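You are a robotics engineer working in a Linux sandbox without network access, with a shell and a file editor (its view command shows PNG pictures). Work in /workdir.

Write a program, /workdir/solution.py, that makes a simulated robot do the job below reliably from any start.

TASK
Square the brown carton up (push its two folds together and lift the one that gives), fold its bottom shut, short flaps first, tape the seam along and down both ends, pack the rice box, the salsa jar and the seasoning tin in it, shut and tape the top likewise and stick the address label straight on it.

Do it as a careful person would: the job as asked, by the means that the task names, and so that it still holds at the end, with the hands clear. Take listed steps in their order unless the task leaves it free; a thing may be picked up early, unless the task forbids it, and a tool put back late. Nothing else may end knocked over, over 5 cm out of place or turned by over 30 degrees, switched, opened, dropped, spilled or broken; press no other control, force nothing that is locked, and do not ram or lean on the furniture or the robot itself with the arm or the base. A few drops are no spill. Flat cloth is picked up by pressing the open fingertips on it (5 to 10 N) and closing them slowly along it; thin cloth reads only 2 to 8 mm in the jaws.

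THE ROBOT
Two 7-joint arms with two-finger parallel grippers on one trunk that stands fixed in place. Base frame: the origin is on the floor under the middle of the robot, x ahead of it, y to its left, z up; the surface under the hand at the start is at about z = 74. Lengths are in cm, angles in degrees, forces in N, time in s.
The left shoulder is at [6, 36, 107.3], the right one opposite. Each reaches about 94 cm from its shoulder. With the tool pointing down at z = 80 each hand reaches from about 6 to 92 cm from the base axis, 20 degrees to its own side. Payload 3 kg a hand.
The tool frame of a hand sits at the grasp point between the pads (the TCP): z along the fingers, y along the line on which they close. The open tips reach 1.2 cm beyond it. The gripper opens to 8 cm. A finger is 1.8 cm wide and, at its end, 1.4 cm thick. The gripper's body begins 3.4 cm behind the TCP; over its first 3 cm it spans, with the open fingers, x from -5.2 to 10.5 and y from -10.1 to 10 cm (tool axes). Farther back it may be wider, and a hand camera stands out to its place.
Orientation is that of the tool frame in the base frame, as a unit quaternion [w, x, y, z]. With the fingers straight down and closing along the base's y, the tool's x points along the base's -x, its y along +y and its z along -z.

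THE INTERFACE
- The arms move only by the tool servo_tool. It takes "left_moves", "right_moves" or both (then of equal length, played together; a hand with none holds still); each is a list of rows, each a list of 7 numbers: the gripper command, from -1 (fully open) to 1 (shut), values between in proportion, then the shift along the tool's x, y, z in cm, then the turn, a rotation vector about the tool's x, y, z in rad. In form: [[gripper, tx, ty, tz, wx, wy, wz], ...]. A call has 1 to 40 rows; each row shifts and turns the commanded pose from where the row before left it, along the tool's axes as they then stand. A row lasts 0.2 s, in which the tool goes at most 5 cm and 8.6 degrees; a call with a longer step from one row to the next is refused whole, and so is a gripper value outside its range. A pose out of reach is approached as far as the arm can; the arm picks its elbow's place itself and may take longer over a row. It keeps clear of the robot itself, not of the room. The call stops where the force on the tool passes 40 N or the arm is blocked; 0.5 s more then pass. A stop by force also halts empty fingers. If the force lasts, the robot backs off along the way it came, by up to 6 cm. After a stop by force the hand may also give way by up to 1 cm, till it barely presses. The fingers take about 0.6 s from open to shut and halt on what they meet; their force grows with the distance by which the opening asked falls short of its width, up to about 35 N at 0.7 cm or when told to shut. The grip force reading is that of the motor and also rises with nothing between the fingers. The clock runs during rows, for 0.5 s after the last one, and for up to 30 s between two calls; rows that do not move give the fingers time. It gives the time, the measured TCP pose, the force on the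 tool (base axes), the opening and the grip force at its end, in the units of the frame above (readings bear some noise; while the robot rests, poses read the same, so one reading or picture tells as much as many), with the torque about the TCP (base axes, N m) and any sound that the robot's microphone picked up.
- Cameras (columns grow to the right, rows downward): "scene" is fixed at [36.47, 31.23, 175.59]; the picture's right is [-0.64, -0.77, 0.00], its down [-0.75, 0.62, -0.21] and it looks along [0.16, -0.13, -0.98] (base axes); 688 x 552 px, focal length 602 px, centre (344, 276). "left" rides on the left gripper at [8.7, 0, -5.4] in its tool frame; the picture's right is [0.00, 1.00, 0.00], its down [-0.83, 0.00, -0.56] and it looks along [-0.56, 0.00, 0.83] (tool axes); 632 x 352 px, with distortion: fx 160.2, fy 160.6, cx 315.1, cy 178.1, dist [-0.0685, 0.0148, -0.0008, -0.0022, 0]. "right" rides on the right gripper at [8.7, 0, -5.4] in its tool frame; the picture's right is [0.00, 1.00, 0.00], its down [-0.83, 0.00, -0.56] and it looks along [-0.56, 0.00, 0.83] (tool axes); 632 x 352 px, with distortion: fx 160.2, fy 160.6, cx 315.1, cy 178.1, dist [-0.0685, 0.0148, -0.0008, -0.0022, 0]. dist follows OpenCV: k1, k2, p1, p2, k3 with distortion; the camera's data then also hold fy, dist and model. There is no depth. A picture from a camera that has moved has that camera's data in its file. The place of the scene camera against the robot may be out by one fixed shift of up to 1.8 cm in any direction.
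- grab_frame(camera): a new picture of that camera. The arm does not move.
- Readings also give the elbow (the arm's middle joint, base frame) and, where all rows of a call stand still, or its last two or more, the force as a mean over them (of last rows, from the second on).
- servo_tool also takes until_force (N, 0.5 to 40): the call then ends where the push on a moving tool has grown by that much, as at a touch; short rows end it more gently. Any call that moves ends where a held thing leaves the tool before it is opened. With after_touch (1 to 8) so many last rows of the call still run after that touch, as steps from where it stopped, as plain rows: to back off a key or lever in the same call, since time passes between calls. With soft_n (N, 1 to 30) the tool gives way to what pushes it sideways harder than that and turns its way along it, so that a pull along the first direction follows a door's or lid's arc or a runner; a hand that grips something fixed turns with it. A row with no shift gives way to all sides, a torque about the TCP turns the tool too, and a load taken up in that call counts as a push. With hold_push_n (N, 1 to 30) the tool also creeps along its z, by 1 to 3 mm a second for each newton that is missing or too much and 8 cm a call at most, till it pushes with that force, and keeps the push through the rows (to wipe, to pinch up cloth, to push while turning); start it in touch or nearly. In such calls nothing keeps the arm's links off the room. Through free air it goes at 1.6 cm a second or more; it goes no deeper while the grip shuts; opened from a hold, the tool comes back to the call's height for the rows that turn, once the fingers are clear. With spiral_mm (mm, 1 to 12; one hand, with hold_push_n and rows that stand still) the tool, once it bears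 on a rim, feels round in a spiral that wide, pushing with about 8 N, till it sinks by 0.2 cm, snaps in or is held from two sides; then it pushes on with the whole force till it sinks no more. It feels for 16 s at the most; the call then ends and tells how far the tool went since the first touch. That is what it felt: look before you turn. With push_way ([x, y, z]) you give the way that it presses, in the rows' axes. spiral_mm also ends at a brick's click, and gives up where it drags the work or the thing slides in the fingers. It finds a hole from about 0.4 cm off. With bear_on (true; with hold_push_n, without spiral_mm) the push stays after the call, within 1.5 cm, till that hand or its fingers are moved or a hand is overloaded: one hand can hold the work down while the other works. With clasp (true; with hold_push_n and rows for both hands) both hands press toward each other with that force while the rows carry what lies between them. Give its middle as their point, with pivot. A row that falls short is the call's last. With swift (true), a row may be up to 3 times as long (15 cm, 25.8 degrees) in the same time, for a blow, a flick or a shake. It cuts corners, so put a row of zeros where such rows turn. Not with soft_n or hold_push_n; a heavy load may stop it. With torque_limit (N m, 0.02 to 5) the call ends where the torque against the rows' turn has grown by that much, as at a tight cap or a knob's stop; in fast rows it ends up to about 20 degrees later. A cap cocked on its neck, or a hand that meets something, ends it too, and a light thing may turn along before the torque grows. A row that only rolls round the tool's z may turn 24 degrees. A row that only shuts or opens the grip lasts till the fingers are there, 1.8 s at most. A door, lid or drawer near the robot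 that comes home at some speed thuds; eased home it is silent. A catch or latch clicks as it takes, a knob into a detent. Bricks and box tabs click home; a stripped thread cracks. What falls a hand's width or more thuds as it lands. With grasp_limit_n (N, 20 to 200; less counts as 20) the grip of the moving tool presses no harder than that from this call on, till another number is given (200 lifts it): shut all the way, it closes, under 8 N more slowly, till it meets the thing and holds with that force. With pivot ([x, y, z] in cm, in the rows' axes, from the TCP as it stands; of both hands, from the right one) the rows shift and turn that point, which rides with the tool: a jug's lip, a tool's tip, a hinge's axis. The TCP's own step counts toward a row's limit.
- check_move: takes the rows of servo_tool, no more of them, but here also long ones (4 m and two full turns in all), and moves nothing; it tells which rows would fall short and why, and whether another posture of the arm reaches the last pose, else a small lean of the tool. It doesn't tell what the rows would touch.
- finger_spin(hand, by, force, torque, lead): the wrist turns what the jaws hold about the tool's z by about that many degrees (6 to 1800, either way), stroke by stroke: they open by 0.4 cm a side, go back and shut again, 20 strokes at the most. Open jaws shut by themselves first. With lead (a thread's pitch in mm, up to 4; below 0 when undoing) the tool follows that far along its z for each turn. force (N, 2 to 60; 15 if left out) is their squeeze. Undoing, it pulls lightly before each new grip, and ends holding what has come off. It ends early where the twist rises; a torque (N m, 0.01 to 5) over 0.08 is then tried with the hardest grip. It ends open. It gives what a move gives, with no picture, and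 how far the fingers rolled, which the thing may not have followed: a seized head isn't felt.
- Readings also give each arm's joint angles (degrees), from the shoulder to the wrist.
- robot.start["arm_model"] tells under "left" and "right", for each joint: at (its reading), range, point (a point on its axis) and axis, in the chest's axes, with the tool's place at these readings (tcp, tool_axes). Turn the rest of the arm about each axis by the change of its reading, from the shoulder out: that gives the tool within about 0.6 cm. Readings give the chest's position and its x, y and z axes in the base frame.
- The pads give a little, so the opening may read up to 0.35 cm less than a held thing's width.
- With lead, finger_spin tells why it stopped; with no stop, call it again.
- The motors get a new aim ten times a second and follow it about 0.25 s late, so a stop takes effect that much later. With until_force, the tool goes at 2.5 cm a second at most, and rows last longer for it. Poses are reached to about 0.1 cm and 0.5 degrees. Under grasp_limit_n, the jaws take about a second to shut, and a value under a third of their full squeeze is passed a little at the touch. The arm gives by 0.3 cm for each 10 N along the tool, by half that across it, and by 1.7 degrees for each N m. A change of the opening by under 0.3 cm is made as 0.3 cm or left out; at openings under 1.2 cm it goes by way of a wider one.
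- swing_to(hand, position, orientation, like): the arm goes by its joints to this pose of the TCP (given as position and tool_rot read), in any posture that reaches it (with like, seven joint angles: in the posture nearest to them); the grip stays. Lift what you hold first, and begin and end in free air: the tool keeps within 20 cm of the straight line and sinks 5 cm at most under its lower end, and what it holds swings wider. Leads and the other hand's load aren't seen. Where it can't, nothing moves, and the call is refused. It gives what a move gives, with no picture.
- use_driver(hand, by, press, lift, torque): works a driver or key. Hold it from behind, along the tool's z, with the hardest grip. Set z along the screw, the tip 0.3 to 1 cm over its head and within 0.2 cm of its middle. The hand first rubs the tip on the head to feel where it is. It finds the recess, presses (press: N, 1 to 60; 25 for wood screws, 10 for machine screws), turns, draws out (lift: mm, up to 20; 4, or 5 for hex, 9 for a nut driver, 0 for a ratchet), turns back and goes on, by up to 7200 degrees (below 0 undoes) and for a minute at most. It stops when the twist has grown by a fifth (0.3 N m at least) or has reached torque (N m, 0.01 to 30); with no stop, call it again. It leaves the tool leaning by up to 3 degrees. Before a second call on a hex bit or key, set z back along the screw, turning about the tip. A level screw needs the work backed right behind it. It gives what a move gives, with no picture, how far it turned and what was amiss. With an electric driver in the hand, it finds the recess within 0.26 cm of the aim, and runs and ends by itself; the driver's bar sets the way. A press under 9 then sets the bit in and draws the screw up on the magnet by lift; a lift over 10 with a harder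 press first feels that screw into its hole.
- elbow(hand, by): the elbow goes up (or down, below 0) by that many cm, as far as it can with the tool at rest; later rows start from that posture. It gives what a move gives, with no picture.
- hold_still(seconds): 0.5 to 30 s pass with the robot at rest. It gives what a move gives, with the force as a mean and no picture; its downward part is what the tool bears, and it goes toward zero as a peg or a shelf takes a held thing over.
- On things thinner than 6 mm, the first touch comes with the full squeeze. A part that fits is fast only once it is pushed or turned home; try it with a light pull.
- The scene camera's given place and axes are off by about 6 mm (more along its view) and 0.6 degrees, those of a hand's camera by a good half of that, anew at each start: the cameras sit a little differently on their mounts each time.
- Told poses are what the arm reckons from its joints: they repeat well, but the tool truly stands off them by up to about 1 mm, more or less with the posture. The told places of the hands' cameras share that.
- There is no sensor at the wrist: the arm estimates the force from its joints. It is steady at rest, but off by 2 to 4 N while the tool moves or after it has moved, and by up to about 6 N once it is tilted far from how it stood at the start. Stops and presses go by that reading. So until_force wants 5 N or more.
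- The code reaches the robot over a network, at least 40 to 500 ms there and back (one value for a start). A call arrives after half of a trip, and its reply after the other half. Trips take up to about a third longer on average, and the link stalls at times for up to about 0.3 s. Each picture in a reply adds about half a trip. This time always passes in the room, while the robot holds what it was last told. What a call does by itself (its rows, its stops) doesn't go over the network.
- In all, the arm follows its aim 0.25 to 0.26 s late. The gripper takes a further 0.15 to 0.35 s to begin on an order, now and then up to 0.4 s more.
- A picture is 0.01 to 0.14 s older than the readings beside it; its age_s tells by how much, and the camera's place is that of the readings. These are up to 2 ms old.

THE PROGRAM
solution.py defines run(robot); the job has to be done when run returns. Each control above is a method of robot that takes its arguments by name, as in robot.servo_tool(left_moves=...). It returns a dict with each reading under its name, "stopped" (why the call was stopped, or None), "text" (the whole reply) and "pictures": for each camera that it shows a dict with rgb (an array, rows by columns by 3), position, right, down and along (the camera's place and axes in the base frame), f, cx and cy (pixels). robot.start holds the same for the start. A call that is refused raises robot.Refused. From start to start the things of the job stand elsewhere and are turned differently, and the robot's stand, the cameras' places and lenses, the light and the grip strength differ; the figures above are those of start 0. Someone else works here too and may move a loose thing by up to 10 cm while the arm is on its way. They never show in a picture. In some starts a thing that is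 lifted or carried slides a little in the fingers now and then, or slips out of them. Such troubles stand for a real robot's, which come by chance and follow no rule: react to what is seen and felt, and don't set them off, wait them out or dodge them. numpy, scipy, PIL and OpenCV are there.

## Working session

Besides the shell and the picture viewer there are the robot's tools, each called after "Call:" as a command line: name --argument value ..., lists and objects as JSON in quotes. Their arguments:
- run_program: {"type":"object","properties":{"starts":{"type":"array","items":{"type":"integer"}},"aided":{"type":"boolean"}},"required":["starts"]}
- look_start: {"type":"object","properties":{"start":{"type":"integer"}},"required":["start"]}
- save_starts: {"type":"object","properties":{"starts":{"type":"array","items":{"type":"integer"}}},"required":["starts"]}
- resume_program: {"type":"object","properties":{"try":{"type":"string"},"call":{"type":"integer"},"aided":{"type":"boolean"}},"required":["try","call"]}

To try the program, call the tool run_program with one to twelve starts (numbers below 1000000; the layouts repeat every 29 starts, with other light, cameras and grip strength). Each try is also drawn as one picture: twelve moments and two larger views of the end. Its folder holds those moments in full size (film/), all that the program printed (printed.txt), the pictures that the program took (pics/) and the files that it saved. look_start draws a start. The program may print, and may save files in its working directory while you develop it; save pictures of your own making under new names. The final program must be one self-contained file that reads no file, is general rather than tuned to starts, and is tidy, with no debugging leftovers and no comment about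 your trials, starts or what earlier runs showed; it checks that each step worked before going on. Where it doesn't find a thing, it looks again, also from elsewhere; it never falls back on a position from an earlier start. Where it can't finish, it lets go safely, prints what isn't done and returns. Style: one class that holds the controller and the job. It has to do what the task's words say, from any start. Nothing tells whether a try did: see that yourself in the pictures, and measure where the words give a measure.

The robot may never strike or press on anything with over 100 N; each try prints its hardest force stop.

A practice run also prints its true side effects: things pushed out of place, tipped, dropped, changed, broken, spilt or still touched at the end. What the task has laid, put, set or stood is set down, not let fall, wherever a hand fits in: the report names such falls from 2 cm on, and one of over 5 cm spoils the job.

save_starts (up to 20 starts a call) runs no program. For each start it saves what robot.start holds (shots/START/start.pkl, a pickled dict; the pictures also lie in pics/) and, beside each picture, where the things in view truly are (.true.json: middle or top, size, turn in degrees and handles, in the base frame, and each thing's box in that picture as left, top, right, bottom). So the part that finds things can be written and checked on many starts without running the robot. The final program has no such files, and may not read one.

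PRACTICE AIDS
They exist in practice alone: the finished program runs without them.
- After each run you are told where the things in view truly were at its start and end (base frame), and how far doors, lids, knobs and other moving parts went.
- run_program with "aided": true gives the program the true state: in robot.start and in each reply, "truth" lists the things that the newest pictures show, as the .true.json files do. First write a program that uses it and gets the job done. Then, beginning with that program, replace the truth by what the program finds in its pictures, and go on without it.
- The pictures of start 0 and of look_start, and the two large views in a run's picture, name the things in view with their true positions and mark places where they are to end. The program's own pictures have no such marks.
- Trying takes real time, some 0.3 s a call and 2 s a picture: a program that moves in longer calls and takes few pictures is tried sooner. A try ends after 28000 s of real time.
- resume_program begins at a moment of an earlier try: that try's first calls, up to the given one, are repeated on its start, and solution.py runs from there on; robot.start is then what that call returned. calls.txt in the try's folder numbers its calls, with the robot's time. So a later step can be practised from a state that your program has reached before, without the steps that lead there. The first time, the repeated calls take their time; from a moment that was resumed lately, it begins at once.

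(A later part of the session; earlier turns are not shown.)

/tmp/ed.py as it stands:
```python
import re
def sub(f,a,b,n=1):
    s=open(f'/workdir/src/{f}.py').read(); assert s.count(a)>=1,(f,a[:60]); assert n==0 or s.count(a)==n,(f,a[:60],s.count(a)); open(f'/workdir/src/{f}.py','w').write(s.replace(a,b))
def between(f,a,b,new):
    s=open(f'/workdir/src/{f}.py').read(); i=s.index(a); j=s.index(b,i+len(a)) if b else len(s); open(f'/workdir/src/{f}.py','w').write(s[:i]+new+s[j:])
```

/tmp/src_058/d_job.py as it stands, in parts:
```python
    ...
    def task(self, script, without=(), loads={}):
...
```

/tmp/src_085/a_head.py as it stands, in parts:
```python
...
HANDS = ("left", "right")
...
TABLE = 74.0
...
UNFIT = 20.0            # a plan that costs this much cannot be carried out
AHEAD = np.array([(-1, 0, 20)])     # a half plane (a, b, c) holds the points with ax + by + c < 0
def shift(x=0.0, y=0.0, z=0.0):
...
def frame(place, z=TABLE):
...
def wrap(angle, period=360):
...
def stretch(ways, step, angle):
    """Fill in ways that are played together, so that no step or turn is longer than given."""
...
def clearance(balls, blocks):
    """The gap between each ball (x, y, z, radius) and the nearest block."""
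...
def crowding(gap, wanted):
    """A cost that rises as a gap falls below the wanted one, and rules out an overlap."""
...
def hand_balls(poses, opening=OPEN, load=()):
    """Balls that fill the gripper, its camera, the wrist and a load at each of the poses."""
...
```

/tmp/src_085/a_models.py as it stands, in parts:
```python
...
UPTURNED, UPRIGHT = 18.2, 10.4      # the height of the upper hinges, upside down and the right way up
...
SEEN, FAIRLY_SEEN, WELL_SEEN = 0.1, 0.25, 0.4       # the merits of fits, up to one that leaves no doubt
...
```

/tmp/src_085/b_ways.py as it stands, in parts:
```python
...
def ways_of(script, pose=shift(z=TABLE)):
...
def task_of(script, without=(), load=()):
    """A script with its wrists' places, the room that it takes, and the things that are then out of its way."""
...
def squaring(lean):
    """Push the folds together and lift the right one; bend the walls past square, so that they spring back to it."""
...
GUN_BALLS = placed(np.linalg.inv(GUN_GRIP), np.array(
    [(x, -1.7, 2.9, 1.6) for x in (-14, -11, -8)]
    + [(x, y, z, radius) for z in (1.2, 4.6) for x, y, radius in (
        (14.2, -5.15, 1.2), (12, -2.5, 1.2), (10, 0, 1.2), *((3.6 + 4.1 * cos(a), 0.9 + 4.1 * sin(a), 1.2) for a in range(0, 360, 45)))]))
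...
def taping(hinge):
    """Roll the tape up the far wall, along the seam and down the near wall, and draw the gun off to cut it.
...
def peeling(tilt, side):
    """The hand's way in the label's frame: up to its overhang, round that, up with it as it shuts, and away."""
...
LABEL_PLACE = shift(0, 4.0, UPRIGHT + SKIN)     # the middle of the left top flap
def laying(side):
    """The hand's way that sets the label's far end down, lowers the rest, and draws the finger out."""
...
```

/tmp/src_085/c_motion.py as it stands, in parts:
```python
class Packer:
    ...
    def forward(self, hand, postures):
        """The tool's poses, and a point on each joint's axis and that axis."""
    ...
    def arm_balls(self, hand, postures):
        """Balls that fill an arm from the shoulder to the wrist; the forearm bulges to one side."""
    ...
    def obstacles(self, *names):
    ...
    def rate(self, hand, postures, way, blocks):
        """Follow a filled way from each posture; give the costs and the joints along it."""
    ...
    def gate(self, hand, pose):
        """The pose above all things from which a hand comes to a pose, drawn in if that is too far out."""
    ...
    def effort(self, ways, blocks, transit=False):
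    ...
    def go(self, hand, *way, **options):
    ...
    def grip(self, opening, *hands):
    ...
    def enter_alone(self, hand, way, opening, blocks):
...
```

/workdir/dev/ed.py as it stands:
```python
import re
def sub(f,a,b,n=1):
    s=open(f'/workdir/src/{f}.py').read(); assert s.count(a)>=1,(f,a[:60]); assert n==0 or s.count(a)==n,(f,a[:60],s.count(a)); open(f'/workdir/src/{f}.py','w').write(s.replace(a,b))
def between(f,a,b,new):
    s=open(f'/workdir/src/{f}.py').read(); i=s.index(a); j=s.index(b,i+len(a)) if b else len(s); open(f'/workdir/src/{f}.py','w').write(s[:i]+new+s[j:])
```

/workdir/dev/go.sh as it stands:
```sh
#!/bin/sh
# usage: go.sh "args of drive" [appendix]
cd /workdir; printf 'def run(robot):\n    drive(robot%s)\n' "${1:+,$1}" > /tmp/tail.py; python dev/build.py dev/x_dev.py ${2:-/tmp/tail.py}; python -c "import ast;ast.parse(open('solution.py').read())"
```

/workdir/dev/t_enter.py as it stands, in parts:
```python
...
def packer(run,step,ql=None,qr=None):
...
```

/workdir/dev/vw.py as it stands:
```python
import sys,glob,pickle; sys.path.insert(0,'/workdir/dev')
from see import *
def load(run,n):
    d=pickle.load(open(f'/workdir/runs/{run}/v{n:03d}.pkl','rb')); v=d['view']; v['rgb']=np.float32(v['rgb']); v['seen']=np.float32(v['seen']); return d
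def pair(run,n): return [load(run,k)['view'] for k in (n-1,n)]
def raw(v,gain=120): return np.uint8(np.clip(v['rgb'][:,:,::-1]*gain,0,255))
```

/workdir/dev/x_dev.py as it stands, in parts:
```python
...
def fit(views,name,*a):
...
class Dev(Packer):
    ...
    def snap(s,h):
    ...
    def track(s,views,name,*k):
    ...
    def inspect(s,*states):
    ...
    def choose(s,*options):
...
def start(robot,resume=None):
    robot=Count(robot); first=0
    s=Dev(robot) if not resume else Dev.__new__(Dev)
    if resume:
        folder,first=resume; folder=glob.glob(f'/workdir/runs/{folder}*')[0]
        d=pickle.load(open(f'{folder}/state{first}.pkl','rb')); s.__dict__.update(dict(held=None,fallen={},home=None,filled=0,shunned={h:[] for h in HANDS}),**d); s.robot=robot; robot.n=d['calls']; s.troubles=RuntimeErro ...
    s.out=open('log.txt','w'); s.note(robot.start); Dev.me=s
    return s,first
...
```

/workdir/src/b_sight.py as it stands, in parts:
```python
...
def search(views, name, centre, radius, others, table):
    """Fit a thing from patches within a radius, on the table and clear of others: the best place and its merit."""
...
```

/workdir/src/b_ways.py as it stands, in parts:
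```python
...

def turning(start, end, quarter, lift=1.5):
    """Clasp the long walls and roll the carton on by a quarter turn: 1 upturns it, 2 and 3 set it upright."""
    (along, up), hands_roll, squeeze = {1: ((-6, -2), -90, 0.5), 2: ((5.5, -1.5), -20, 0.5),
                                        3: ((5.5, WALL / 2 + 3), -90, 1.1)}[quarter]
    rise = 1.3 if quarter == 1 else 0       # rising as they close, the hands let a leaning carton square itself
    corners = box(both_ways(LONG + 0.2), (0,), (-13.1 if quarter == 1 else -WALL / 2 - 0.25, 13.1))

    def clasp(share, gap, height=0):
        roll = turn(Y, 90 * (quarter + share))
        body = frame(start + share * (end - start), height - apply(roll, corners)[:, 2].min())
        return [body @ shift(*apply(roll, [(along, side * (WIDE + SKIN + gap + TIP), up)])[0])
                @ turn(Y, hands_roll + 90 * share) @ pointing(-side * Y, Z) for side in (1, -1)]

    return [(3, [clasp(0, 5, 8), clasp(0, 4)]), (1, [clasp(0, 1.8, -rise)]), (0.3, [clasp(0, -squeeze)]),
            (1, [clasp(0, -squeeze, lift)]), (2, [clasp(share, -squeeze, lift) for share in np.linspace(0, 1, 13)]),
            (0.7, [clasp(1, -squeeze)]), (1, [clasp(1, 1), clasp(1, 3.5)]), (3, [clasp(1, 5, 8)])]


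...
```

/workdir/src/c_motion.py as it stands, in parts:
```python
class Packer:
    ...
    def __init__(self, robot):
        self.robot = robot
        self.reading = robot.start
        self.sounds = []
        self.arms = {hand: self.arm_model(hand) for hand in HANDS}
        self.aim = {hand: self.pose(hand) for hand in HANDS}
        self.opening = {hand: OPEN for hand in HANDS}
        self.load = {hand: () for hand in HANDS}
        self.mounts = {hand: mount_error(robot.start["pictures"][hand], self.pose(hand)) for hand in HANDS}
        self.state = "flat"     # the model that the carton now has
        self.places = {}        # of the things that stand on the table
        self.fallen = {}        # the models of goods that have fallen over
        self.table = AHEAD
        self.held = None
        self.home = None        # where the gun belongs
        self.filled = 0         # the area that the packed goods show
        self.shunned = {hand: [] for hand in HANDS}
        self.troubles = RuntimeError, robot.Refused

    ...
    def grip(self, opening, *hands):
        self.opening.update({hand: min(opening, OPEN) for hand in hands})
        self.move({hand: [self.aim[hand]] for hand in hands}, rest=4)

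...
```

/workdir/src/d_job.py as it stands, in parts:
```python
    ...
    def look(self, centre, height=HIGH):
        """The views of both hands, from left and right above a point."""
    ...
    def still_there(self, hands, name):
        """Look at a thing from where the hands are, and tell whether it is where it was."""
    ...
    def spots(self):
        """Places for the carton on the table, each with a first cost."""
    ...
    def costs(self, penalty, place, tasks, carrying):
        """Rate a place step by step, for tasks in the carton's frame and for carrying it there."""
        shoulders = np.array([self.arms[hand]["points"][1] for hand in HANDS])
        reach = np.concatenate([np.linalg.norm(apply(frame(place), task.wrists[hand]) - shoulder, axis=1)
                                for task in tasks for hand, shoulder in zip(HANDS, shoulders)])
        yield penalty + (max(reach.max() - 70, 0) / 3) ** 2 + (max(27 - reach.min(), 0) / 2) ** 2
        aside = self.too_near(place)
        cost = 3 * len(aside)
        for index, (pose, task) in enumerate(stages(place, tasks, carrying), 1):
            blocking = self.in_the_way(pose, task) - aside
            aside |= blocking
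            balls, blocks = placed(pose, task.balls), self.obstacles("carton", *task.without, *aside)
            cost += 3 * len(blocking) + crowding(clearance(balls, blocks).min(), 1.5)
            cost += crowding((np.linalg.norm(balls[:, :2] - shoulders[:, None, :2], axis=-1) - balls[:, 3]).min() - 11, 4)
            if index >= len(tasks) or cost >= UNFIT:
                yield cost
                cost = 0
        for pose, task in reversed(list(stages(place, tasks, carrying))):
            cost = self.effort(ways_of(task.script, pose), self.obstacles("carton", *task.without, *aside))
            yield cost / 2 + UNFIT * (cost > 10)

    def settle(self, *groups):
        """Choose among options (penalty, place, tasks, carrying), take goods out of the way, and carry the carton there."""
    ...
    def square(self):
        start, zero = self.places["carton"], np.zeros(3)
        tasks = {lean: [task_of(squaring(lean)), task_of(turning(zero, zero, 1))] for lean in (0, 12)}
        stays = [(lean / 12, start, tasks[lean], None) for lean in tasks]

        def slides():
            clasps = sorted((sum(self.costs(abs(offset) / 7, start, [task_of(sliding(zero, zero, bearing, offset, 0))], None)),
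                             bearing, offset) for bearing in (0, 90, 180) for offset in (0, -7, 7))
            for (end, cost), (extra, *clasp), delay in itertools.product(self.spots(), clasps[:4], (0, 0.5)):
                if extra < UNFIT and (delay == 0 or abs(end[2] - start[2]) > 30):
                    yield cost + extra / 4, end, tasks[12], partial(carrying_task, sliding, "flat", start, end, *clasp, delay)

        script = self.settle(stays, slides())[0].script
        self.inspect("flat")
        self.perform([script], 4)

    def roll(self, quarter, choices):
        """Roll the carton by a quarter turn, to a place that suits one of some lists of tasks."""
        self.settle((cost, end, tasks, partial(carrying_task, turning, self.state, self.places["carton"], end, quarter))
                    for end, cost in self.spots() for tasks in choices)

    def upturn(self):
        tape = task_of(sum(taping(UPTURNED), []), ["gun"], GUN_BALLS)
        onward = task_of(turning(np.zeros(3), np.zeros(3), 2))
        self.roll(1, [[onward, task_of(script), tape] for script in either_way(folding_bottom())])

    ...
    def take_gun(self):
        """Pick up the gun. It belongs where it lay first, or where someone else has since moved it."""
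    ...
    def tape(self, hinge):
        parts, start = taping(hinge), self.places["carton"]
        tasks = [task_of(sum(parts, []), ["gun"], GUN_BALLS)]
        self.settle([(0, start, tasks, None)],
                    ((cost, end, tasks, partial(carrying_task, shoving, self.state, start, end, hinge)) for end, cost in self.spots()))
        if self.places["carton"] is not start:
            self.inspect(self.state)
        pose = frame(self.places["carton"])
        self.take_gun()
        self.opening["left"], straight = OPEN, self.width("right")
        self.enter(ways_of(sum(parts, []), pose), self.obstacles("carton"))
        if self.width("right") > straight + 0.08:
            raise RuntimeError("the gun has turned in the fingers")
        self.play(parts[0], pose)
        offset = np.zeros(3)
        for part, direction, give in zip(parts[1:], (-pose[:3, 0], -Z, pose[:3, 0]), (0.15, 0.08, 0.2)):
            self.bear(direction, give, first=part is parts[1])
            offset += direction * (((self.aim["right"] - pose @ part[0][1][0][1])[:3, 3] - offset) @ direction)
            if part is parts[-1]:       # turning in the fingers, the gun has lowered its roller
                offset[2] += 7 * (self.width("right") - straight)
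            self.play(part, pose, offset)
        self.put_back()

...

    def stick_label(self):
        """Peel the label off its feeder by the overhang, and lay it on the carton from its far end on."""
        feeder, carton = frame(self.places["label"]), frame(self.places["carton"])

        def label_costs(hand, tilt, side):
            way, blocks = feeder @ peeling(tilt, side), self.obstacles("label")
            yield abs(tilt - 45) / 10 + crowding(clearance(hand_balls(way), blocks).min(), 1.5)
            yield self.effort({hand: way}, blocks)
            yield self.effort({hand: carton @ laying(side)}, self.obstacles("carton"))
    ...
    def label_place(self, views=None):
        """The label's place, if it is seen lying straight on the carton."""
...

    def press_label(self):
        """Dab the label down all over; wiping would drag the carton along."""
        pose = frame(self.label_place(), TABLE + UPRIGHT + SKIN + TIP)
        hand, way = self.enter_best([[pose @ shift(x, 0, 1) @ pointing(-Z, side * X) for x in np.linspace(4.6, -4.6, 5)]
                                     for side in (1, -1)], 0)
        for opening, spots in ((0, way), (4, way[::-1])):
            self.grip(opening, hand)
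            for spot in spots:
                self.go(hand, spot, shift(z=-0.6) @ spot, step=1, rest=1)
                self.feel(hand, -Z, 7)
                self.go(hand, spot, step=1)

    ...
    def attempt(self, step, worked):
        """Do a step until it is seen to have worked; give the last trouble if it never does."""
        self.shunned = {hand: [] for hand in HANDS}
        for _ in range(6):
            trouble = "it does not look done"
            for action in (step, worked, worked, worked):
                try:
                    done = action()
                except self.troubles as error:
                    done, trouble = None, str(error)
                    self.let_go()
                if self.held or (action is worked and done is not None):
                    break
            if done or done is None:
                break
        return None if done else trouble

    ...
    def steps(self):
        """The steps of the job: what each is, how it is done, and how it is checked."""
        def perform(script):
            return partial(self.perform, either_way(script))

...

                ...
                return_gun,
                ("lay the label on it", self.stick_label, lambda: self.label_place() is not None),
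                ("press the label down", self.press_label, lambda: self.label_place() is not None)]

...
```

```bash
cd /workdir; cat > /tmp/a.py <<'E'
from t_enter import *
np.set_printoptions(precision=1,suppress=True,linewidth=170)
s=packer('085_start29',4); s.places.pop('gun'); B=s.obstacles('carton'); h='right'
for pl in ((52,16,6),(52.1,16,5.5),(52,16,4.5),(54,16,6),(52,16,12),(56,10,0),(58,10,0)):
    ways=ways_of(sum(taping(UPTURNED),[]),frame(pl))
    W=stretch({h:[s.gate(h,w[0]),*w] for h,w in ways.items()},6,14)
    seeds=s.seeds(h,W[h][0]); c,tr=s.rate(h,seeds,W[h],B); o=np.argsort(c)
    print(pl,len(seeds),c[o][:6],round(s.effort(ways,B),1))
    if pl[0]==52 and pl[2]==6 or pl[2]==5.5:
        k=tr[o[0]]; T=s.forward(h,k)[0]; miss=np.linalg.norm(T[:,:3,3]-W[h][:,:3,3],axis=1)
        arm=s.arm_balls(h,k); fu=np.linalg.norm((arm[:,2]-arm[:,8])[:,:3],axis=-1)-18.3
        for i in range(0,len(k)):
            if i>len(k)-22 or i%8==0: print(i,k[i].round().astype(int),W[h][i][:3,3],miss[i].round(1),fu[i].round(1))
E
dev/py /tmp/a.py
```

```text
(52, 16, 6) 28 [5.9 5.9 5.9 6.  6.  6. ] 6.9
0 [-84 -18 107 109 103  69  41] [ 57.2   9.3 120.9] 0.0 27.6
8 [-108  -45  122   83  117   77   60] [ 65.3  18.1 114.6] 0.0 31.2
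16 [-110  -46  124   82  117   79   66] [ 65.3  18.2 112.3] 0.0 31.3
24 [-91 -28 119 108 110  73  63] [ 53.4  16.9 111.4] 0.0 27.7
32 [-60   5 113 132 123  38  -1] [ 38.2  15.3 109.5] 0.0 21.5
40 [-61  10 119 140 141  39 -36] [ 32.3  14.7 106.4] 0.0 18.0
41 [-61  10 119 140 141  39 -36] [ 32.3  14.7 106.4] 0.0 18.0
42 [-61  15 123 144 149  36 -45] [ 28.1  14.2 106.4] 0.0 16.3
43 [-62  17 126 146 153  37 -52] [ 26.1  14.  106.1] 0.0 15.2
44 [-63  15 128 149 159  42 -60] [ 23.8  13.8 104.3] 0.0 13.6
45 [-62   5 129 154 164  56 -70] [21.9 13.6 99.6] 0.0 11.5
46 [-62   4 128 153 162  56 -68] [23.3 13.7 99.6] 0.0 12.1
47 [-62   6 128 153 162  55 -68] [ 23.3  13.7 100.2] 0.0 12.2
48 [-61  -6 128 153 163  64 -63] [23.6 13.8 96.2] 0.0 11.9
49 [-61   2 126 151 159  55 -55] [24.2 13.8 98.7] 0.0 12.9
50 [-62   8 126 149 155  46 -46] [ 24.9  13.9 101.1] 0.0 14.0
51 [-61  10 125 147 151  41 -35] [ 25.5  14.  102.3] 0.0 15.0
52 [-60  12 124 145 146  37 -24] [ 26.2  14.  103.5] 0.0 16.1
53 [-59  14 123 145 142  34 -14] [ 25.9  14.  104. ] 0.0 16.5
54 [-57  16 121 144 139  32  -4] [ 25.6  14.  104.5] 0.0 17.0
55 [-58  21 124 142 138  25  -4] [ 25.6  14.  107.8] 0.0 17.7
56 [-59  25 127 140 136  19  -3] [ 25.6  14.  111.1] 0.0 18.5
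57 [-58  29 130 137 135  13  -1] [ 25.6  14.  114.5] 0.0 19.3
58 [-55  35 125 135 122   7   4] [ 30.   12.4 116.6] 0.0 20.7
59 [-49  46 121 134 103  -2  13] [ 34.4  10.9 118.7] 0.0 21.9
60 [-62  39 124 135  82  10  36] [ 38.9   9.3 120.8] 0.0 21.6
61 [-66  37 122 132  71  16  43] [ 43.3   7.8 122.9] 0.0 22.2
(52.1, 16, 5.5) 27 [26.9 27.  27.  27.2 27.3 27.5] 20.0
0 [ 92  14 -67 109 100  65  40] [ 57.3   9.2 120.9] 0.0 27.6
8 [ 71  43 -56  83 115  76  59] [ 65.4  18.  114.6] 0.0 31.3
16 [ 69  45 -54  82 115  78  65] [ 65.4  18.  112.3] 0.0 31.3
24 [ 88  27 -58 108 110  71  63] [ 53.5  16.9 111.4] 0.0 27.7
32 [114  -4 -61 132 124  39  -1] [ 38.3  15.4 109.5] 0.0 21.4
40 [115  -8 -57 140 142  40 -35] [ 32.4  14.9 106.4] 0.0 18.0
41 [115  -8 -57 140 142  40 -35] [ 32.4  14.9 106.4] 0.0 18.0
42 [115 -14 -53 144 149  36 -44] [ 28.1  14.4 106.4] 0.0 16.2
43 [115 -15 -50 146 154  37 -51] [ 26.2  14.3 106.1] 0.0 15.2
44 [114 -13 -48 149 159  42 -59] [ 23.9  14.  104.3] 0.0 13.6
45 [119  -5 -52 154 164  56 -70] [22.  13.9 99.6] 0.0 11.7
46 [119  -4 -52 153 163  56 -68] [23.4 14.  99.6] 0.0 12.2
47 [119  -5 -52 152 162  55 -69] [ 23.4  14.  100.2] 0.0 12.2
48 [119   6 -52 153 164  64 -63] [23.7 14.  96.2] 0.0 11.9
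49 [118  -1 -53 151 160  55 -55] [24.3 14.1 98.7] 0.0 12.9
50 [118  -7 -53 149 156  46 -46] [ 25.   14.1 101.1] 0.0 14.1
51 [118  -9 -54 147 151  41 -35] [ 25.6  14.2 102.3] 0.0 15.1
52 [119 -11 -56 145 146  37 -24] [ 26.2  14.3 103.5] 0.0 16.1
53 [121 -13 -57 144 143  34 -14] [ 26.   14.2 104. ] 0.0 16.6
54 [122 -15 -58 144 140  32  -4] [ 25.7  14.2 104.5] 0.0 17.0
55 [121 -20 -55 142 139  25  -4] [ 25.7  14.2 107.8] 0.0 17.7
56 [121 -24 -52 140 137  19  -3] [ 25.7  14.2 111.1] 0.0 18.5
57 [121 -28 -50 137 135  13  -1] [ 25.7  14.2 114.5] 0.0 19.4
58 [124 -34 -55 135 123   8   4] [ 30.1  12.6 116.6] 0.0 20.7
59 [130 -44 -59 133 105   0  13] [ 34.5  11.  118.7] 0.0 21.9
60 [117 -37 -56 135  84  11  34] [ 38.9   9.5 120.8] 0.0 21.7
61 [114 -36 -58 132  73  16  42] [ 43.3   7.9 122.9] 0.0 22.3
(52, 16, 4.5) 30 [29.8 29.9 30.  30.1 30.2 30.2] 20.0
(54, 16, 6) 26 [3.5 3.5 3.6 3.6 3.6 3.8] 4.8
(52, 16, 12) 30 [0.4 0.5 0.5 0.6 0.6 0.6] 0.9
(56, 10, 0) 31 [18.2 18.3 27.1 27.3 27.9 28. ] 19.1
(58, 10, 0) 29 [4.3 4.3 4.4 4.6 4.7 4.8] 4.9
```

```bash
cd /workdir; cat > /tmp/e.py <<'E'
from ed import *
sub('d_job','''            yield cost / 2 + UNFIT * (cost > 10)
''','''            yield cost / 2 + (cost / 3) ** 2
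''')
sub('d_job','''[task_of(squaring(lean)), task_of(turning(zero, zero, 1))]''','''[task_of(squaring(lean)), task_of(turning(SQUARED, SQUARED, 1))]''')
sub('b_ways','''def turning(start''','''SQUARED = np.array([0, 3.0, -2])       # the place of the squared carton in the frame of the flat one


def turning(start''')
between('d_job','''    def roll(''','''    def upturn(''','''    def shoves(self, tasks):
        """The options of shoving the standing carton to a place that suits some tasks."""
        height = UPRIGHT if self.state == "top folded" else UPTURNED
        return ((cost, end, tasks, partial(carrying_task, shoving, self.state, self.places["carton"], end, height))
                for end, cost in self.spots())

    def roll(self, quarter, choices):
        """Roll the carton by a quarter turn, to a place that suits one of some lists of tasks, or else shove it free."""
        rolls = ((cost, end, tasks, partial(carrying_task, turning, self.state, self.places["carton"], end, quarter))
                 for end, cost in self.spots() for tasks in choices)
        self.settle(rolls, self.shoves([task_of(turning(np.zeros(3), np.zeros(3), quarter))]))

''')
between('d_job','''        parts, start = taping(hinge), self.places["carton"]
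''','''        pose = frame(self.places["carton"])
        self.take_gun()''','''        parts = taping(hinge)
        tasks = [task_of(sum(parts, []), ["gun"], GUN_BALLS)]
        for _ in range(3):
            start = self.places["carton"]
            self.settle([(0, start, tasks, None)], self.shoves(tasks))
            if self.places["carton"] is start:
                break
            self.inspect(self.state)
''')
between('d_job','''    def stick_label(''','''    def press_label(''','''    def peel_label(self):
        """Pinch the label by its overhang, and peel it off its feeder."""
        feeder, carton = frame(self.places["label"]), frame(self.places["carton"])

        def label_costs(hand, tilt, side):
            way, blocks = feeder @ peeling(tilt, side), self.obstacles("label")
            yield abs(tilt - 45) / 10 + crowding(clearance(hand_balls(way), blocks).min(), 1.5)
            yield self.effort({hand: way}, blocks)
            yield self.effort({hand: carton @ laying(side)}, self.obstacles("carton"))

        hand, tilt, side = self.choose((option, label_costs(*option))
                                       for option in itertools.product(HANDS, (37, 45, 53), (1, -1)))
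        way = feeder @ peeling(tilt, side)
        self.enter_alone(hand, way, 4.6, self.obstacles("label"))
        self.go(hand, way[0], rest=1)
        if not self.still_there([hand], "label"):
            raise RuntimeError("the label is not where it was")
        self.peeler = hand, side
        self.go(hand, way[1], step=1, rest=1)
        self.grip(1.4, hand)
        self.go(hand, way[2], step=0.4, jolts=1)
        self.grip(0, hand)
        self.go(hand, *way[3:], step=0.7, jolts=1)

    def stick_label(self):
        """Peel the label off, unless it hangs on a finger already, and lay it on the carton from its far end on."""
        if self.peeler is None or self.track(self.look(self.places["label"]), "label", FAIRLY_SEEN):
            self.peel_label()
        hand, side = self.peeler
        way = frame(self.places["carton"]) @ laying(side)
        self.load[hand] = [(0, 0, z, 3) for z in (4, 8)]
        self.enter_alone(hand, way, 0, self.obstacles("carton"))
        self.load[hand] = ()
        for _ in range(3):      # it may cling to the finger rather than to the carton
            self.grip(0, hand)
            self.go(hand, way[0], rest=3)
            self.go(hand, *way[1:-3], step=0.4, rest=5)
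            self.opening[hand] = 1.4
            self.go(hand, way[-3], rest=4)
            self.go(hand, *way[-2:], step=0.4)
            self.go(hand, shift(z=12) @ way[-1], rest=1)
            if self.labelled([self.snap(hand)]):
                return

    def labelled(self, views=None):
        """Whether the label is seen lying straight on the carton."""
        views = views or self.inspect("top taped")
        place = self.places["carton"]
        self.label, merit = fit(views, "stuck label", [(*(frame(place) @ LABEL_PLACE)[:2, 3], place[2])])
        return merit > WELL_SEEN and abs(wrap(self.label[2] - place[2], 180)) < 10

''')
sub('d_job','frame(self.label_place(), TABLE','frame(self.label, TABLE')
sub('d_job','lambda: self.label_place() is not None','self.labelled',2)
sub('c_motion','''        self.filled = 0 ''','''        self.peeler = None      # the hand that took the label, and its camera's side
        self.label = None       # where the label was seen on the carton
        self.filled = 0 ''')
sub('c_motion','''for hand in hands}, rest=4)''','''for hand in hands}, rest=4, jolts=1)''')
E
dev/py /tmp/e.py; sed -i 's/dict(held=None,fallen={}/dict(peeler=None,label=None,held=None,fallen={}/' dev/x_dev.py
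cat > /tmp/a.py <<'E'
from vw import *
np.set_printoptions(precision=2,suppress=True,linewidth=170)
import glob
for run,ns in (('085_start53',(476,499,512)),('085_start54',None),('085_start56',None),('085_start29',None)):
    fs=sorted(int(f[-7:-4]) for f in glob.glob(f'/workdir/runs/{run}/v*.pkl'))
    for n in ns or (fs[-1],):
        if n not in fs or n-1 not in fs: print('no',n,fs[-12:]); continue
        V=pair(run,n); p=load(run,n)['places']['label']; print(run,n,fit(V,'label',[p]),search(V,'label',p,22,{k if k!='carton' else 'top taped':v for k,v in load(run,n)['places'].items() if k!='label'},AHEAD))
E
dev/py /tmp/a.py
```

```text
no 476 [461, 462, 468, 477, 487, 498, 499, 505, 511, 512, 515, 516]
085_start53 499 (array([46.85, 50.86, 40.21]), np.float64(-0.07760321889268018)) (array([ 31.77,  59.15, 148.44]), np.float64(0.014881166009752997))
085_start53 512 (array([46.82, 50.86, 40.21]), np.float64(-0.07800773345166541)) (array([  30.6 ,   59.15, -172.61]), np.float64(0.023565490599845584))
085_start54 498 (array([67.34, 48.37,  0.  ]), np.float64(-0.10293622194707235)) (array([ 70.16,  51.12, -94.96]), np.float64(-0.04787309065438605))
085_start56 528 (array([ 77.71,  50.96, -36.94]), np.float64(-0.05682393305851182)) (array([  81.25,   51.54, -121.57]), np.float64(-0.04601006037147278))
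085_start29 632 (array([56.7 , 53.06, -2.22]), np.float64(-0.08157329168277631)) (array([  62.17,   52.92, -180.  ]), np.float64(-0.0722110446331294))
```

```bash
cd /workdir; cat > /tmp/e.py <<'E'
from ed import *
sub('d_job','''                except self.troubles as error:
                    done, trouble''','''                except Exception as error:
                    done, trouble''')
E
dev/py /tmp/e.py; cat dev/t_plan.py; cat > /tmp/a.py <<'E'
from t_enter import *
np.set_printoptions(precision=1,suppress=True,linewidth=170)
class Stop(Exception): pass
def trial(run,step,f):
    s=packer(run,step); t=time.process_time()
    s.set_aside=lambda n,*a: print('   aside',n)
    s.carry=lambda sc,end: print('   carry',end,len(sc))
    def stop(*a): raise Stop
    s.inspect=stop
    try: f(s)
    except Stop: pass
    except RuntimeError as e: print(e)
    print(run,step,s.places['carton'],round(time.process_time()-t))
trial('085_start55',1,lambda s:s.square())
trial('085_start55',2,lambda s:s.upturn())
trial('085_start29',2,lambda s:s.upturn())
trial('085_start29',4,lambda s:s.tape(UPTURNED))
E
dev/py /tmp/a.py
```

```text
import sys,time; sys.path.insert(0,'/workdir/dev')
from off import *
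from multiprocessing import Pool
LAY=layouts()
EDGE={0:28.5,1:28.5,2:48,3:53.2,4:33.5,5:38.5,6:38.7,7:48,8:28.5,9:28.7,10:28.2,12:38.4,13:38.3,14:23.3,28:33.5,11:33.5,16:28.5,17:28.5,18:43.5,19:38.5,20:38.5,21:33.5,22:38.5,23:43.5,24:28.5,25:38.5,26:38.5,27:48}
class Done(Exception): pass
def txt(x):
    return str(x.round(0).astype(int)) if isinstance(x,np.ndarray) and x.ndim==1 else '' if isinstance(x,(np.ndarray,list)) or x is None else f'{x:.1f}' if isinstance(x,float) else str(x.args[4:]) if isinstance(x,partial) else str(x)
class P(Packer):
    def __init__(s,i):
        super().__init__(R(i)); s.log=[]; s.places={('carton' if k=='flat' else k):v.copy() for k,v in LAY[i].items()}
        s.table=np.array([(-1,0,EDGE[i]),(0,1,-70),(0,-1,-44),(1,0,-EDGE[i]-50)]) if i!=15 else np.array([(cos(a),sin(a),-d) for a,d in((137,-47.6),(227,41.9),(47,75),(-43,98))])
    def carry(s,script,end): s.places['carton']=np.array(end)
    def inspect(s,*a): pass
    def perform(s,*a): pass
    def set_down(s,*a): pass
    def pick(s,n,*a):
        try: super().pick(n,*a)
        except Done: s.log[-1]=n+' '+s.log[-1]; return Held(s.last[0],n,s.places.pop(n),*s.last[1:3])
    def park(s,*a): raise Done
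    def choose(s,*o):
        t=time.time()
        try: c=s.last=super().choose(*o)
        except RuntimeError: s.log.append(f'NONE {time.time()-t:.0f}s'); raise
        x=' '.join(txt(x) for x in c[1:]) if isinstance(c,tuple) else '->'+txt(c)
        if isinstance(c,tuple) and len(c)==4 and not isinstance(c[0],str): x+=' ('+' '.join(f'{v:.0f}' for v in s.costs(*c))+')'
        elif isinstance(c,tuple): x=c[0][0]+(f'{c[3]-c[2]:.1f}' if c[3]-c[2]<2 else '')+('L' if c[1][2,2]>-.9 else '')
        s.log.append(x+(f' {time.time()-t:.0f}s' if time.time()-t>3 else '')); return c
def job(i):
    s=P(i)
    for st,f in(('flat',s.square),('tall',s.upturn),('bottom taped',s.turn_over),('on its side',s.turn_over)):
        s.state=st
        try: f()
        except RuntimeError: break
    else:
      s.state='spread'
      for n in GOODS:
        try: s.pack(n)
        except (Done,RuntimeError): del s.places[n]
    return i,LAY[i]['flat'].round(0).astype(int),re.sub(' +',' ',' | '.join(s.log))
if __name__=='__main__':
    for r in Pool(2).imap(job,[int(a) for a in sys.argv[1:]] or range(29)): print(*r,flush=True)
   carry [64. 12.  6.] 6
085_start55 1 [61.1 16.9 -6. ] 7
   carry [58. 16.  0.] 6
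085_start55 2 [61.1 19.5 -9.7] 108
   carry [48. 20. 12.] 8
085_start29 2 [46.  19.  -1.4] 14
   carry [54. 16.  6.] 6Traceback (most recent call last):
  File "<string>", line 1171, in enter
  File "<string>", line 1115, in move
AttributeError: 'Packer' object has no attribute 'robot'

During handling of the above exception, another exception occurred:

Traceback (most recent call last):
  File "/tmp/a.py", line 17, in <module>
    trial('085_start29',4,lambda s:s.tape(UPTURNED))
    ~~~~~^^^^^^^^^^^^^^^^^^^^^^^^^^^^^^^^^^^^^^^^^^^
  File "/tmp/a.py", line 10, in trial
    try: f(s)
         ~^^^
  File "/tmp/a.py", line 17, in <lambda>
    trial('085_start29',4,lambda s:s.tape(UPTURNED))
                                   ~~~~~~^^^^^^^^^^
  File "<string>", line 1571, in tape
  File "<string>", line 1524, in take_gun
  File "<string>", line 1469, in pick
  File "<string>", line 1184, in enter_alone
  File "<string>", line 1181, in park
  File "<string>", line 1174, in enter
AttributeError: 'Packer' object has no attribute 'troubles'
```

```bash
cd /workdir; cat > /tmp/e.py <<'E'
from ed import *
between('d_job','''    def shoves(''','''    def upturn(''','''    def make_way(self, task):
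        """Shove the standing carton until its place suits a task."""
        height = UPRIGHT if self.state == "top folded" else UPTURNED
        for _ in range(3):
            start = self.places["carton"]
            self.settle([(0, start, [task], None)],
                        ((cost, end, [task], partial(carrying_task, shoving, self.state, start, end, height))
                         for end, cost in self.spots()))
            if self.places["carton"] is start:
                return
            self.inspect(self.state)

    def roll(self, quarter, choices):
        """Roll the carton by a quarter turn, to a place that suits one of some lists of tasks."""
        on_the_spot = turning(np.zeros(3), np.zeros(3), quarter)
        if sum(self.costs(0, self.places["carton"], [task_of(on_the_spot[:4])], None)) >= UNFIT:
            self.make_way(task_of(on_the_spot))
        self.settle((cost, end, tasks, partial(carrying_task, turning, self.state, self.places["carton"], end, quarter))
                    for end, cost in self.spots() for tasks in choices)

''')
between('d_job','''        tasks = [task_of(sum(parts, []), ["gun"], GUN_BALLS)]
''','''        pose = frame(self.places["carton"])
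        self.take_gun()''','''        self.make_way(task_of(sum(parts, []), ["gun"], GUN_BALLS))
''')
E
dev/py /tmp/e.py; cat > /tmp/a.py <<'E'
from t_enter import *
np.set_printoptions(precision=1,suppress=True,linewidth=170)
class Stop(Exception): pass
def trial(run,step,f):
    s=packer(run,step); t=time.process_time()
    s.set_aside=lambda n,*a: print('   aside',n)
    def carry(sc,end): print('   carry',end,len(sc)); s.places['carton']=np.array(end)
    s.carry=carry
    def stop(*a): raise Stop
    s.inspect=lambda *a: None
    s.take_gun=s.perform=stop
    try: f(s)
    except Stop: pass
    except RuntimeError as e: print(e)
    print(run,step,s.places['carton'],round(time.process_time()-t))
trial('085_start55',2,lambda s:s.upturn())
trial('085_start29',4,lambda s:s.tape(UPTURNED))
E
dev/py /tmp/a.py; dev/go.sh ""
```

```text
   carry [58. 16.  0.] 6
   carry [48. 20. 12.] 8
085_start55 2 [48. 20. 12.] 15
   carry [54. 16.  6.] 6
085_start29 4 [54. 16.  6.] 11
```

Call:
run_program --starts '[31,33,34,35,36,37,39,40,42,52,53,55]' --aided true

```text
start 31: the program ran to its end; ended at 922 s after 512 calls; force stops 0; side effects: none; picture: runs/086_start31/film.png
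truly, at the start (base frame, cm): rice box middle [58.7, 42.4, 77.6], turned 132.0 degrees; brown carton inside top [62.1, 18.0, 82.3], turned -80.0 degrees; salsa jar middle [55.0, -15.5, 77.5], turned -105.0 degrees; seasoning tin middle [74.2, 39.6, 77.7], turned 30.0 degrees; address label middle [75.3, 52.0, 81.5], turned -96.0 degrees; brown carton left bottom flap middle [57.3, 20.7, 74.8], turned to 0.0 degrees (shut 90.0, open 0.0); brown carton back bottom flap middle [60.4, 1.5, 75.1], turned to 0.0 degrees (shut 90.0, open 0.0); brown carton left wall middle [65.9, 22.3, 74.8], turned to 2.0 degrees (shut 90.0, open 0.0); label feeder middle [77.9, 51.8, 77.7], turned -96.0 degrees; brown carton front bottom flap middle [57.5, 17.2, 74.2], turned to 0.0 degrees (shut 90.0, open 0.0); brown carton left top flap middle [74.5, 23.8, 74.8], turned to 0.0 degrees (shut 90.0, open 0.0); brown carton back wall middle [69.3, 3.1, 75.1], turned to 178.0 degrees (shut 90.0, open 0.0); brown carton front top flap middle [75.5, 20.4, 74.2], turned to 0.0 degrees (shut 90.0, open 0.0)
truly, at the end (base frame, cm): brown carton middle [58.3, 21.6, 79.2], turned 7.0 degrees; address label middle [59.9, 17.5, 84.5], turned -82.0 degrees; brown carton front top flap middle [58.8, 17.6, 84.3], turned to 90.1 degrees (shut 90.0, open 0.0); brown carton left top flap middle [52.1, 12.7, 83.9], turned to 89.8 degrees (shut 90.0, open 0.0); brown carton back top flap middle [60.5, 9.5, 84.3], turned to 89.9 degrees (shut 90.0, open 0.0); brown carton right top flap middle [67.2, 14.4, 83.9], turned to 89.8 degrees (shut 90.0, open 0.0); brown carton back wall middle [61.0, 5.5, 79.2], turned to 92.3 degrees (shut 90.0, open 0.0); brown carton left wall middle [48.1, 12.1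, 79.2], turned to 87.7 degrees (shut 90.0, open 0.0); brown carton right wall middle [71.2, 15.0, 79.2], turned to 87.7 degrees (shut 90.0, open 0.0)
truly, parts that move: brown carton left bottom flap turns from 90 (shut) to 0 (open) degrees: 0 at the start, 0 to 163.2 on the way, 89.7 at the end; brown carton back bottom flap turns from 90 (shut) to 0 (open) degrees: 0 at the start, 0 to 90.3 on the way, 90 at the end; brown carton left wall turns from 90 (shut) to 0 (open) degrees: 2 at the start, 2 to 135 on the way, 87.7 at the end; brown carton front bottom flap turns from 90 (shut) to 0 (open) degrees: 0 at the start, 0 to 90.3 on the way, 90 at the end; brown carton left top flap turns from 90 (shut) to 0 (open) degrees: 0 at the start, -82 to 91.7 on the way, 89.8 at the end; brown carton back wall turns from 90 (shut) to 0 (open) degrees: 178 at the start, 45 to 178 on the way, 92.3 at the end; brown carton front top flap turns from 90 (shut) to 0 (open) degrees: 0 at the start, -42.5 to 90.3 on the way, 90.1 at the end; brown carton back top flap turns from 90 (shut) to 0 (open) degrees: 0 at the start, -41.4 to 90.3 on the way, 89.9 at the end
all done

start 33: the program ran to its end; ended at 962 s after 552 calls; force stops 0; side effects: none; picture: runs/086_start33/film.png
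truly, at the start (base frame, cm): brown carton middle [48.9, 13.7, 74.2], turned -10.0 degrees; rice box middle [50.9, 49.7, 77.6], turned 53.0 degrees; brown carton inside top [48.2, 9.3, 82.3], turned -10.0 degrees; salsa jar middle [46.5, -7.8, 77.5], turned -104.0 degrees; seasoning tin middle [47.1, 34.1, 77.7], turned -30.0 degrees; address label middle [66.6, 43.4, 81.5], turned -64.0 degrees; brown carton back bottom flap middle [63.2, 2.0, 75.1], turned to 0.0 degrees (shut 90.0, open 0.0); brown carton back wall middle [64.7, 11.0, 75.1], turned to 178.0 degrees (shut 90.0, open 0.0); brown carton front bottom flap middle [47.4, 4.7, 74.2], turned to 0.0 degrees (shut 90.0, open 0.0); brown carton left bottom flap middle [44.0, 5.6, 74.8], turned to 0.0 degrees (shut 90.0, open 0.0); brown carton left wall middle [45.5, 14.3, 74.8], turned to 2.0 degrees (shut 90.0, open 0.0); label feeder middle [68.9, 44.6, 77.7], turned -64.0 degrees; brown carton back top flap middle [66.2, 20.0, 75.1], turned to 0.0 degrees (shut 90.0, open 0.0); brown carton left top flap middle [46.9, 22.9, 74.8], turned to 0.0 degrees (shut 90.0, open 0.0); red tape gun middle [56.2, -27.2, 76.9], turned -3.0 degrees; brown carton front top flap middle [50.4, 22.7, 74.2], turned to 0.0 degrees (shut 90.0, open 0.0)
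truly, at the end (base frame, cm): brown carton middle [48.9, 21.3, 79.2], turned 19.0 degrees; address label middle [51.1, 17.6, 84.5], turned -71.0 degrees; brown carton front top flap middle [50.2, 17.5, 84.3], turned to 90.0 degrees (shut 90.0, open 0.0); brown carton back top flap middle [53.0, 9.7, 84.3], turned to 89.7 degrees (shut 90.0, open 0.0); brown carton left top flap middle [44.4, 11.1, 83.9], turned to 89.7 degrees (shut 90.0, open 0.0); brown carton right top flap middle [58.8, 16.1, 83.9], turned to 89.7 degrees (shut 90.0, open 0.0); brown carton back wall middle [54.4, 5.9, 79.2], turned to 90.3 degrees (shut 90.0, open 0.0); brown carton left wall middle [40.6, 9.7, 79.2], turned to 89.7 degrees (shut 90.0, open 0.0); brown carton right wall middle [62.6, 17.5, 79.2], turned to 89.7 degrees (shut 90.0, open 0.0); red tape gun middle [56.3, -27.1, 76.9], turned -2.0 degrees; label feeder middle [68.9, 44.6, 77.7], turned -64.0 degrees
truly, parts that move: brown carton back bottom flap turns from 90 (shut) to 0 (open) degrees: 0 at the start, 0 to 90.3 on the way, 90 at the end; brown carton back wall turns from 90 (shut) to 0 (open) degrees: 178 at the start, 45 to 178 on the way, 90.3 at the end; brown carton front bottom flap turns from 90 (shut) to 0 (open) degrees: 0 at the start, 0 to 90.3 on the way, 90 at the end; brown carton left bottom flap turns from 90 (shut) to 0 (open) degrees: 0 at the start, 0 to 163.4 on the way, 89.7 at the end; brown carton left wall turns from 90 (shut) to 0 (open) degrees: 2 at the start, 2 to 135 on the way, 89.7 at the end; brown carton back top flap turns from 90 (shut) to 0 (open) degrees: 0 at the start, -42.7 to 90 on the way, 89.7 at the end; brown carton left top flap turns from 90 (shut) to 0 (open)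 degrees: 0 at the start, -82.8 to 91.7 on the way, 89.7 at the end; brown carton front top flap turns from 90 (shut) to 0 (open) degrees: 0 at the start, -43.1 to 90 on the way, 90 at the end
all done
1@41:the carton has been moved | 1@49:notdone

start 34: the program ran to its end; ended at 1021 s after 527 calls; force stops 0; side effects: none; picture: runs/086_start34/film.png
truly, at the start (base frame, cm): rice box middle [50.6, 33.9, 77.6], turned 177.0 degrees; brown carton inside top [52.0, 19.0, 82.3], turned -90.0 degrees; salsa jar middle [46.0, -14.8, 77.5], turned -90.0 degrees; seasoning tin middle [59.0, 56.3, 77.7], turned -115.0 degrees; address label middle [67.0, 48.0, 81.5], turned -90.0 degrees; brown carton back bottom flap middle [47.4, 3.0, 75.1], turned to 0.0 degrees (shut 90.0, open 0.0); brown carton back wall middle [56.5, 3.0, 75.1], turned to 178.0 degrees (shut 90.0, open 0.0); label feeder middle [69.6, 48.0, 77.7], turned -90.0 degrees; brown carton back top flap middle [65.6, 3.0, 75.1], turned to 0.0 degrees (shut 90.0, open 0.0); brown carton front bottom flap middle [47.4, 19.0, 74.2], turned to 0.0 degrees (shut 90.0, open 0.0); brown carton left bottom flap middle [47.7, 22.5, 74.8], turned to 0.0 degrees (shut 90.0, open 0.0); brown carton left wall middle [56.5, 22.5, 74.8], turned to 2.0 degrees (shut 90.0, open 0.0); red tape gun middle [60.4, -23.1, 76.9], turned 10.0 degrees; brown carton front top flap middle [65.6, 19.0, 74.2], turned to 0.0 degrees (shut 90.0, open 0.0); brown carton left top flap middle [65.2, 22.5, 74.8], turned to 0.0 degrees (shut 90.0, open 0.0)
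truly, at the end (base frame, cm): brown carton middle [51.3, 21.7, 79.2], turned 13.0 degrees; address label middle [52.4, 18.2, 84.5], turned -76.0 degrees; brown carton front top flap middle [52.2, 17.8, 84.3], turned to 90.1 degrees (shut 90.0, open 0.0); brown carton back top flap middle [54.6, 9.9, 84.3], turned to 89.9 degrees (shut 90.0, open 0.0); brown carton left top flap middle [45.9, 12.2, 83.9], turned to 89.8 degrees (shut 90.0, open 0.0); brown carton back wall middle [55.5, 5.9, 79.2], turned to 92.2 degrees (shut 90.0, open 0.0); brown carton right top flap middle [60.9, 15.4, 83.9], turned to 89.8 degrees (shut 90.0, open 0.0); brown carton left wall middle [42.0, 11.2, 79.2], turned to 87.8 degrees (shut 90.0, open 0.0); red tape gun middle [60.4, -23.2, 76.9], turned 11.0 degrees; brown carton right wall middle [64.8, 16.5, 79.2], turned to 87.8 degrees (shut 90.0, open 0.0); label feeder middle [69.6, 48.0, 77.7], turned -90.0 degrees
truly, parts that move: brown carton back bottom flap turns from 90 (shut) to 0 (open) degrees: 0 at the start, 0 to 90.3 on the way, 90 at the end; brown carton back wall turns from 90 (shut) to 0 (open) degrees: 178 at the start, 45 to 178 on the way, 92.2 at the end; brown carton back top flap turns from 90 (shut) to 0 (open) degrees: 0 at the start, -43.3 to 90.3 on the way, 89.9 at the end; brown carton front bottom flap turns from 90 (shut) to 0 (open) degrees: 0 at the start, 0 to 90.3 on the way, 90 at the end; brown carton left bottom flap turns from 90 (shut) to 0 (open) degrees: 0 at the start, 0 to 161.6 on the way, 89.7 at the end; brown carton left wall turns from 90 (shut) to 0 (open) degrees: 2 at the start, 2 to 135 on the way, 87.8 at the end; brown carton front top flap turns from 90 (shut) to 0 (open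) degrees: 0 at the start, -43.5 to 90.3 on the way, 90.1 at the end; brown carton left top flap turns from 90 (shut) to 0 (open) degrees: 0 at the start, -83.2 to 94.8 on the way, 89.8 at the end
all done

start 35: the program ran to its end; ended at 973 s after 521 calls; force stops 1, the hardest at 40 N; side effects: none; picture: runs/086_start35/film.png
truly, at the start (base frame, cm): rice box middle [53.7, 42.7, 77.6], turned 86.0 degrees; brown carton inside top [51.9, 13.5, 82.3], turned -11.0 degrees; salsa jar middle [46.1, -12.8, 77.5], turned 97.0 degrees; seasoning tin middle [44.2, 38.9, 77.7], turned -83.0 degrees; address label middle [76.4, 46.3, 81.5], turned -74.0 degrees; brown carton back bottom flap middle [66.6, 5.8, 75.1], turned to 0.0 degrees (shut 90.0, open 0.0); red tape gun middle [68.1, -21.1, 76.9], turned 2.0 degrees; brown carton back wall middle [68.4, 14.7, 75.1], turned to 178.0 degrees (shut 90.0, open 0.0); leaflet middle [89.7, 12.1, 87.3], turned -103.0 degrees; brown carton left top flap middle [51.1, 27.2, 74.8], turned to 0.0 degrees (shut 90.0, open 0.0); brown carton front bottom flap middle [50.9, 9.0, 74.2], turned to 0.0 degrees (shut 90.0, open 0.0); brown carton front top flap middle [54.6, 26.9, 74.2], turned to 0.0 degrees (shut 90.0, open 0.0); brown carton left bottom flap middle [47.6, 10.0, 74.8], turned to 0.0 degrees (shut 90.0, open 0.0); brown carton left wall middle [49.3, 18.6, 74.8], turned to 2.0 degrees (shut 90.0, open 0.0); brown carton back top flap middle [70.3, 23.7, 75.1], turned to 0.0 degrees (shut 90.0, open 0.0); label feeder middle [78.9, 47.0, 77.7], turned -74.0 degrees
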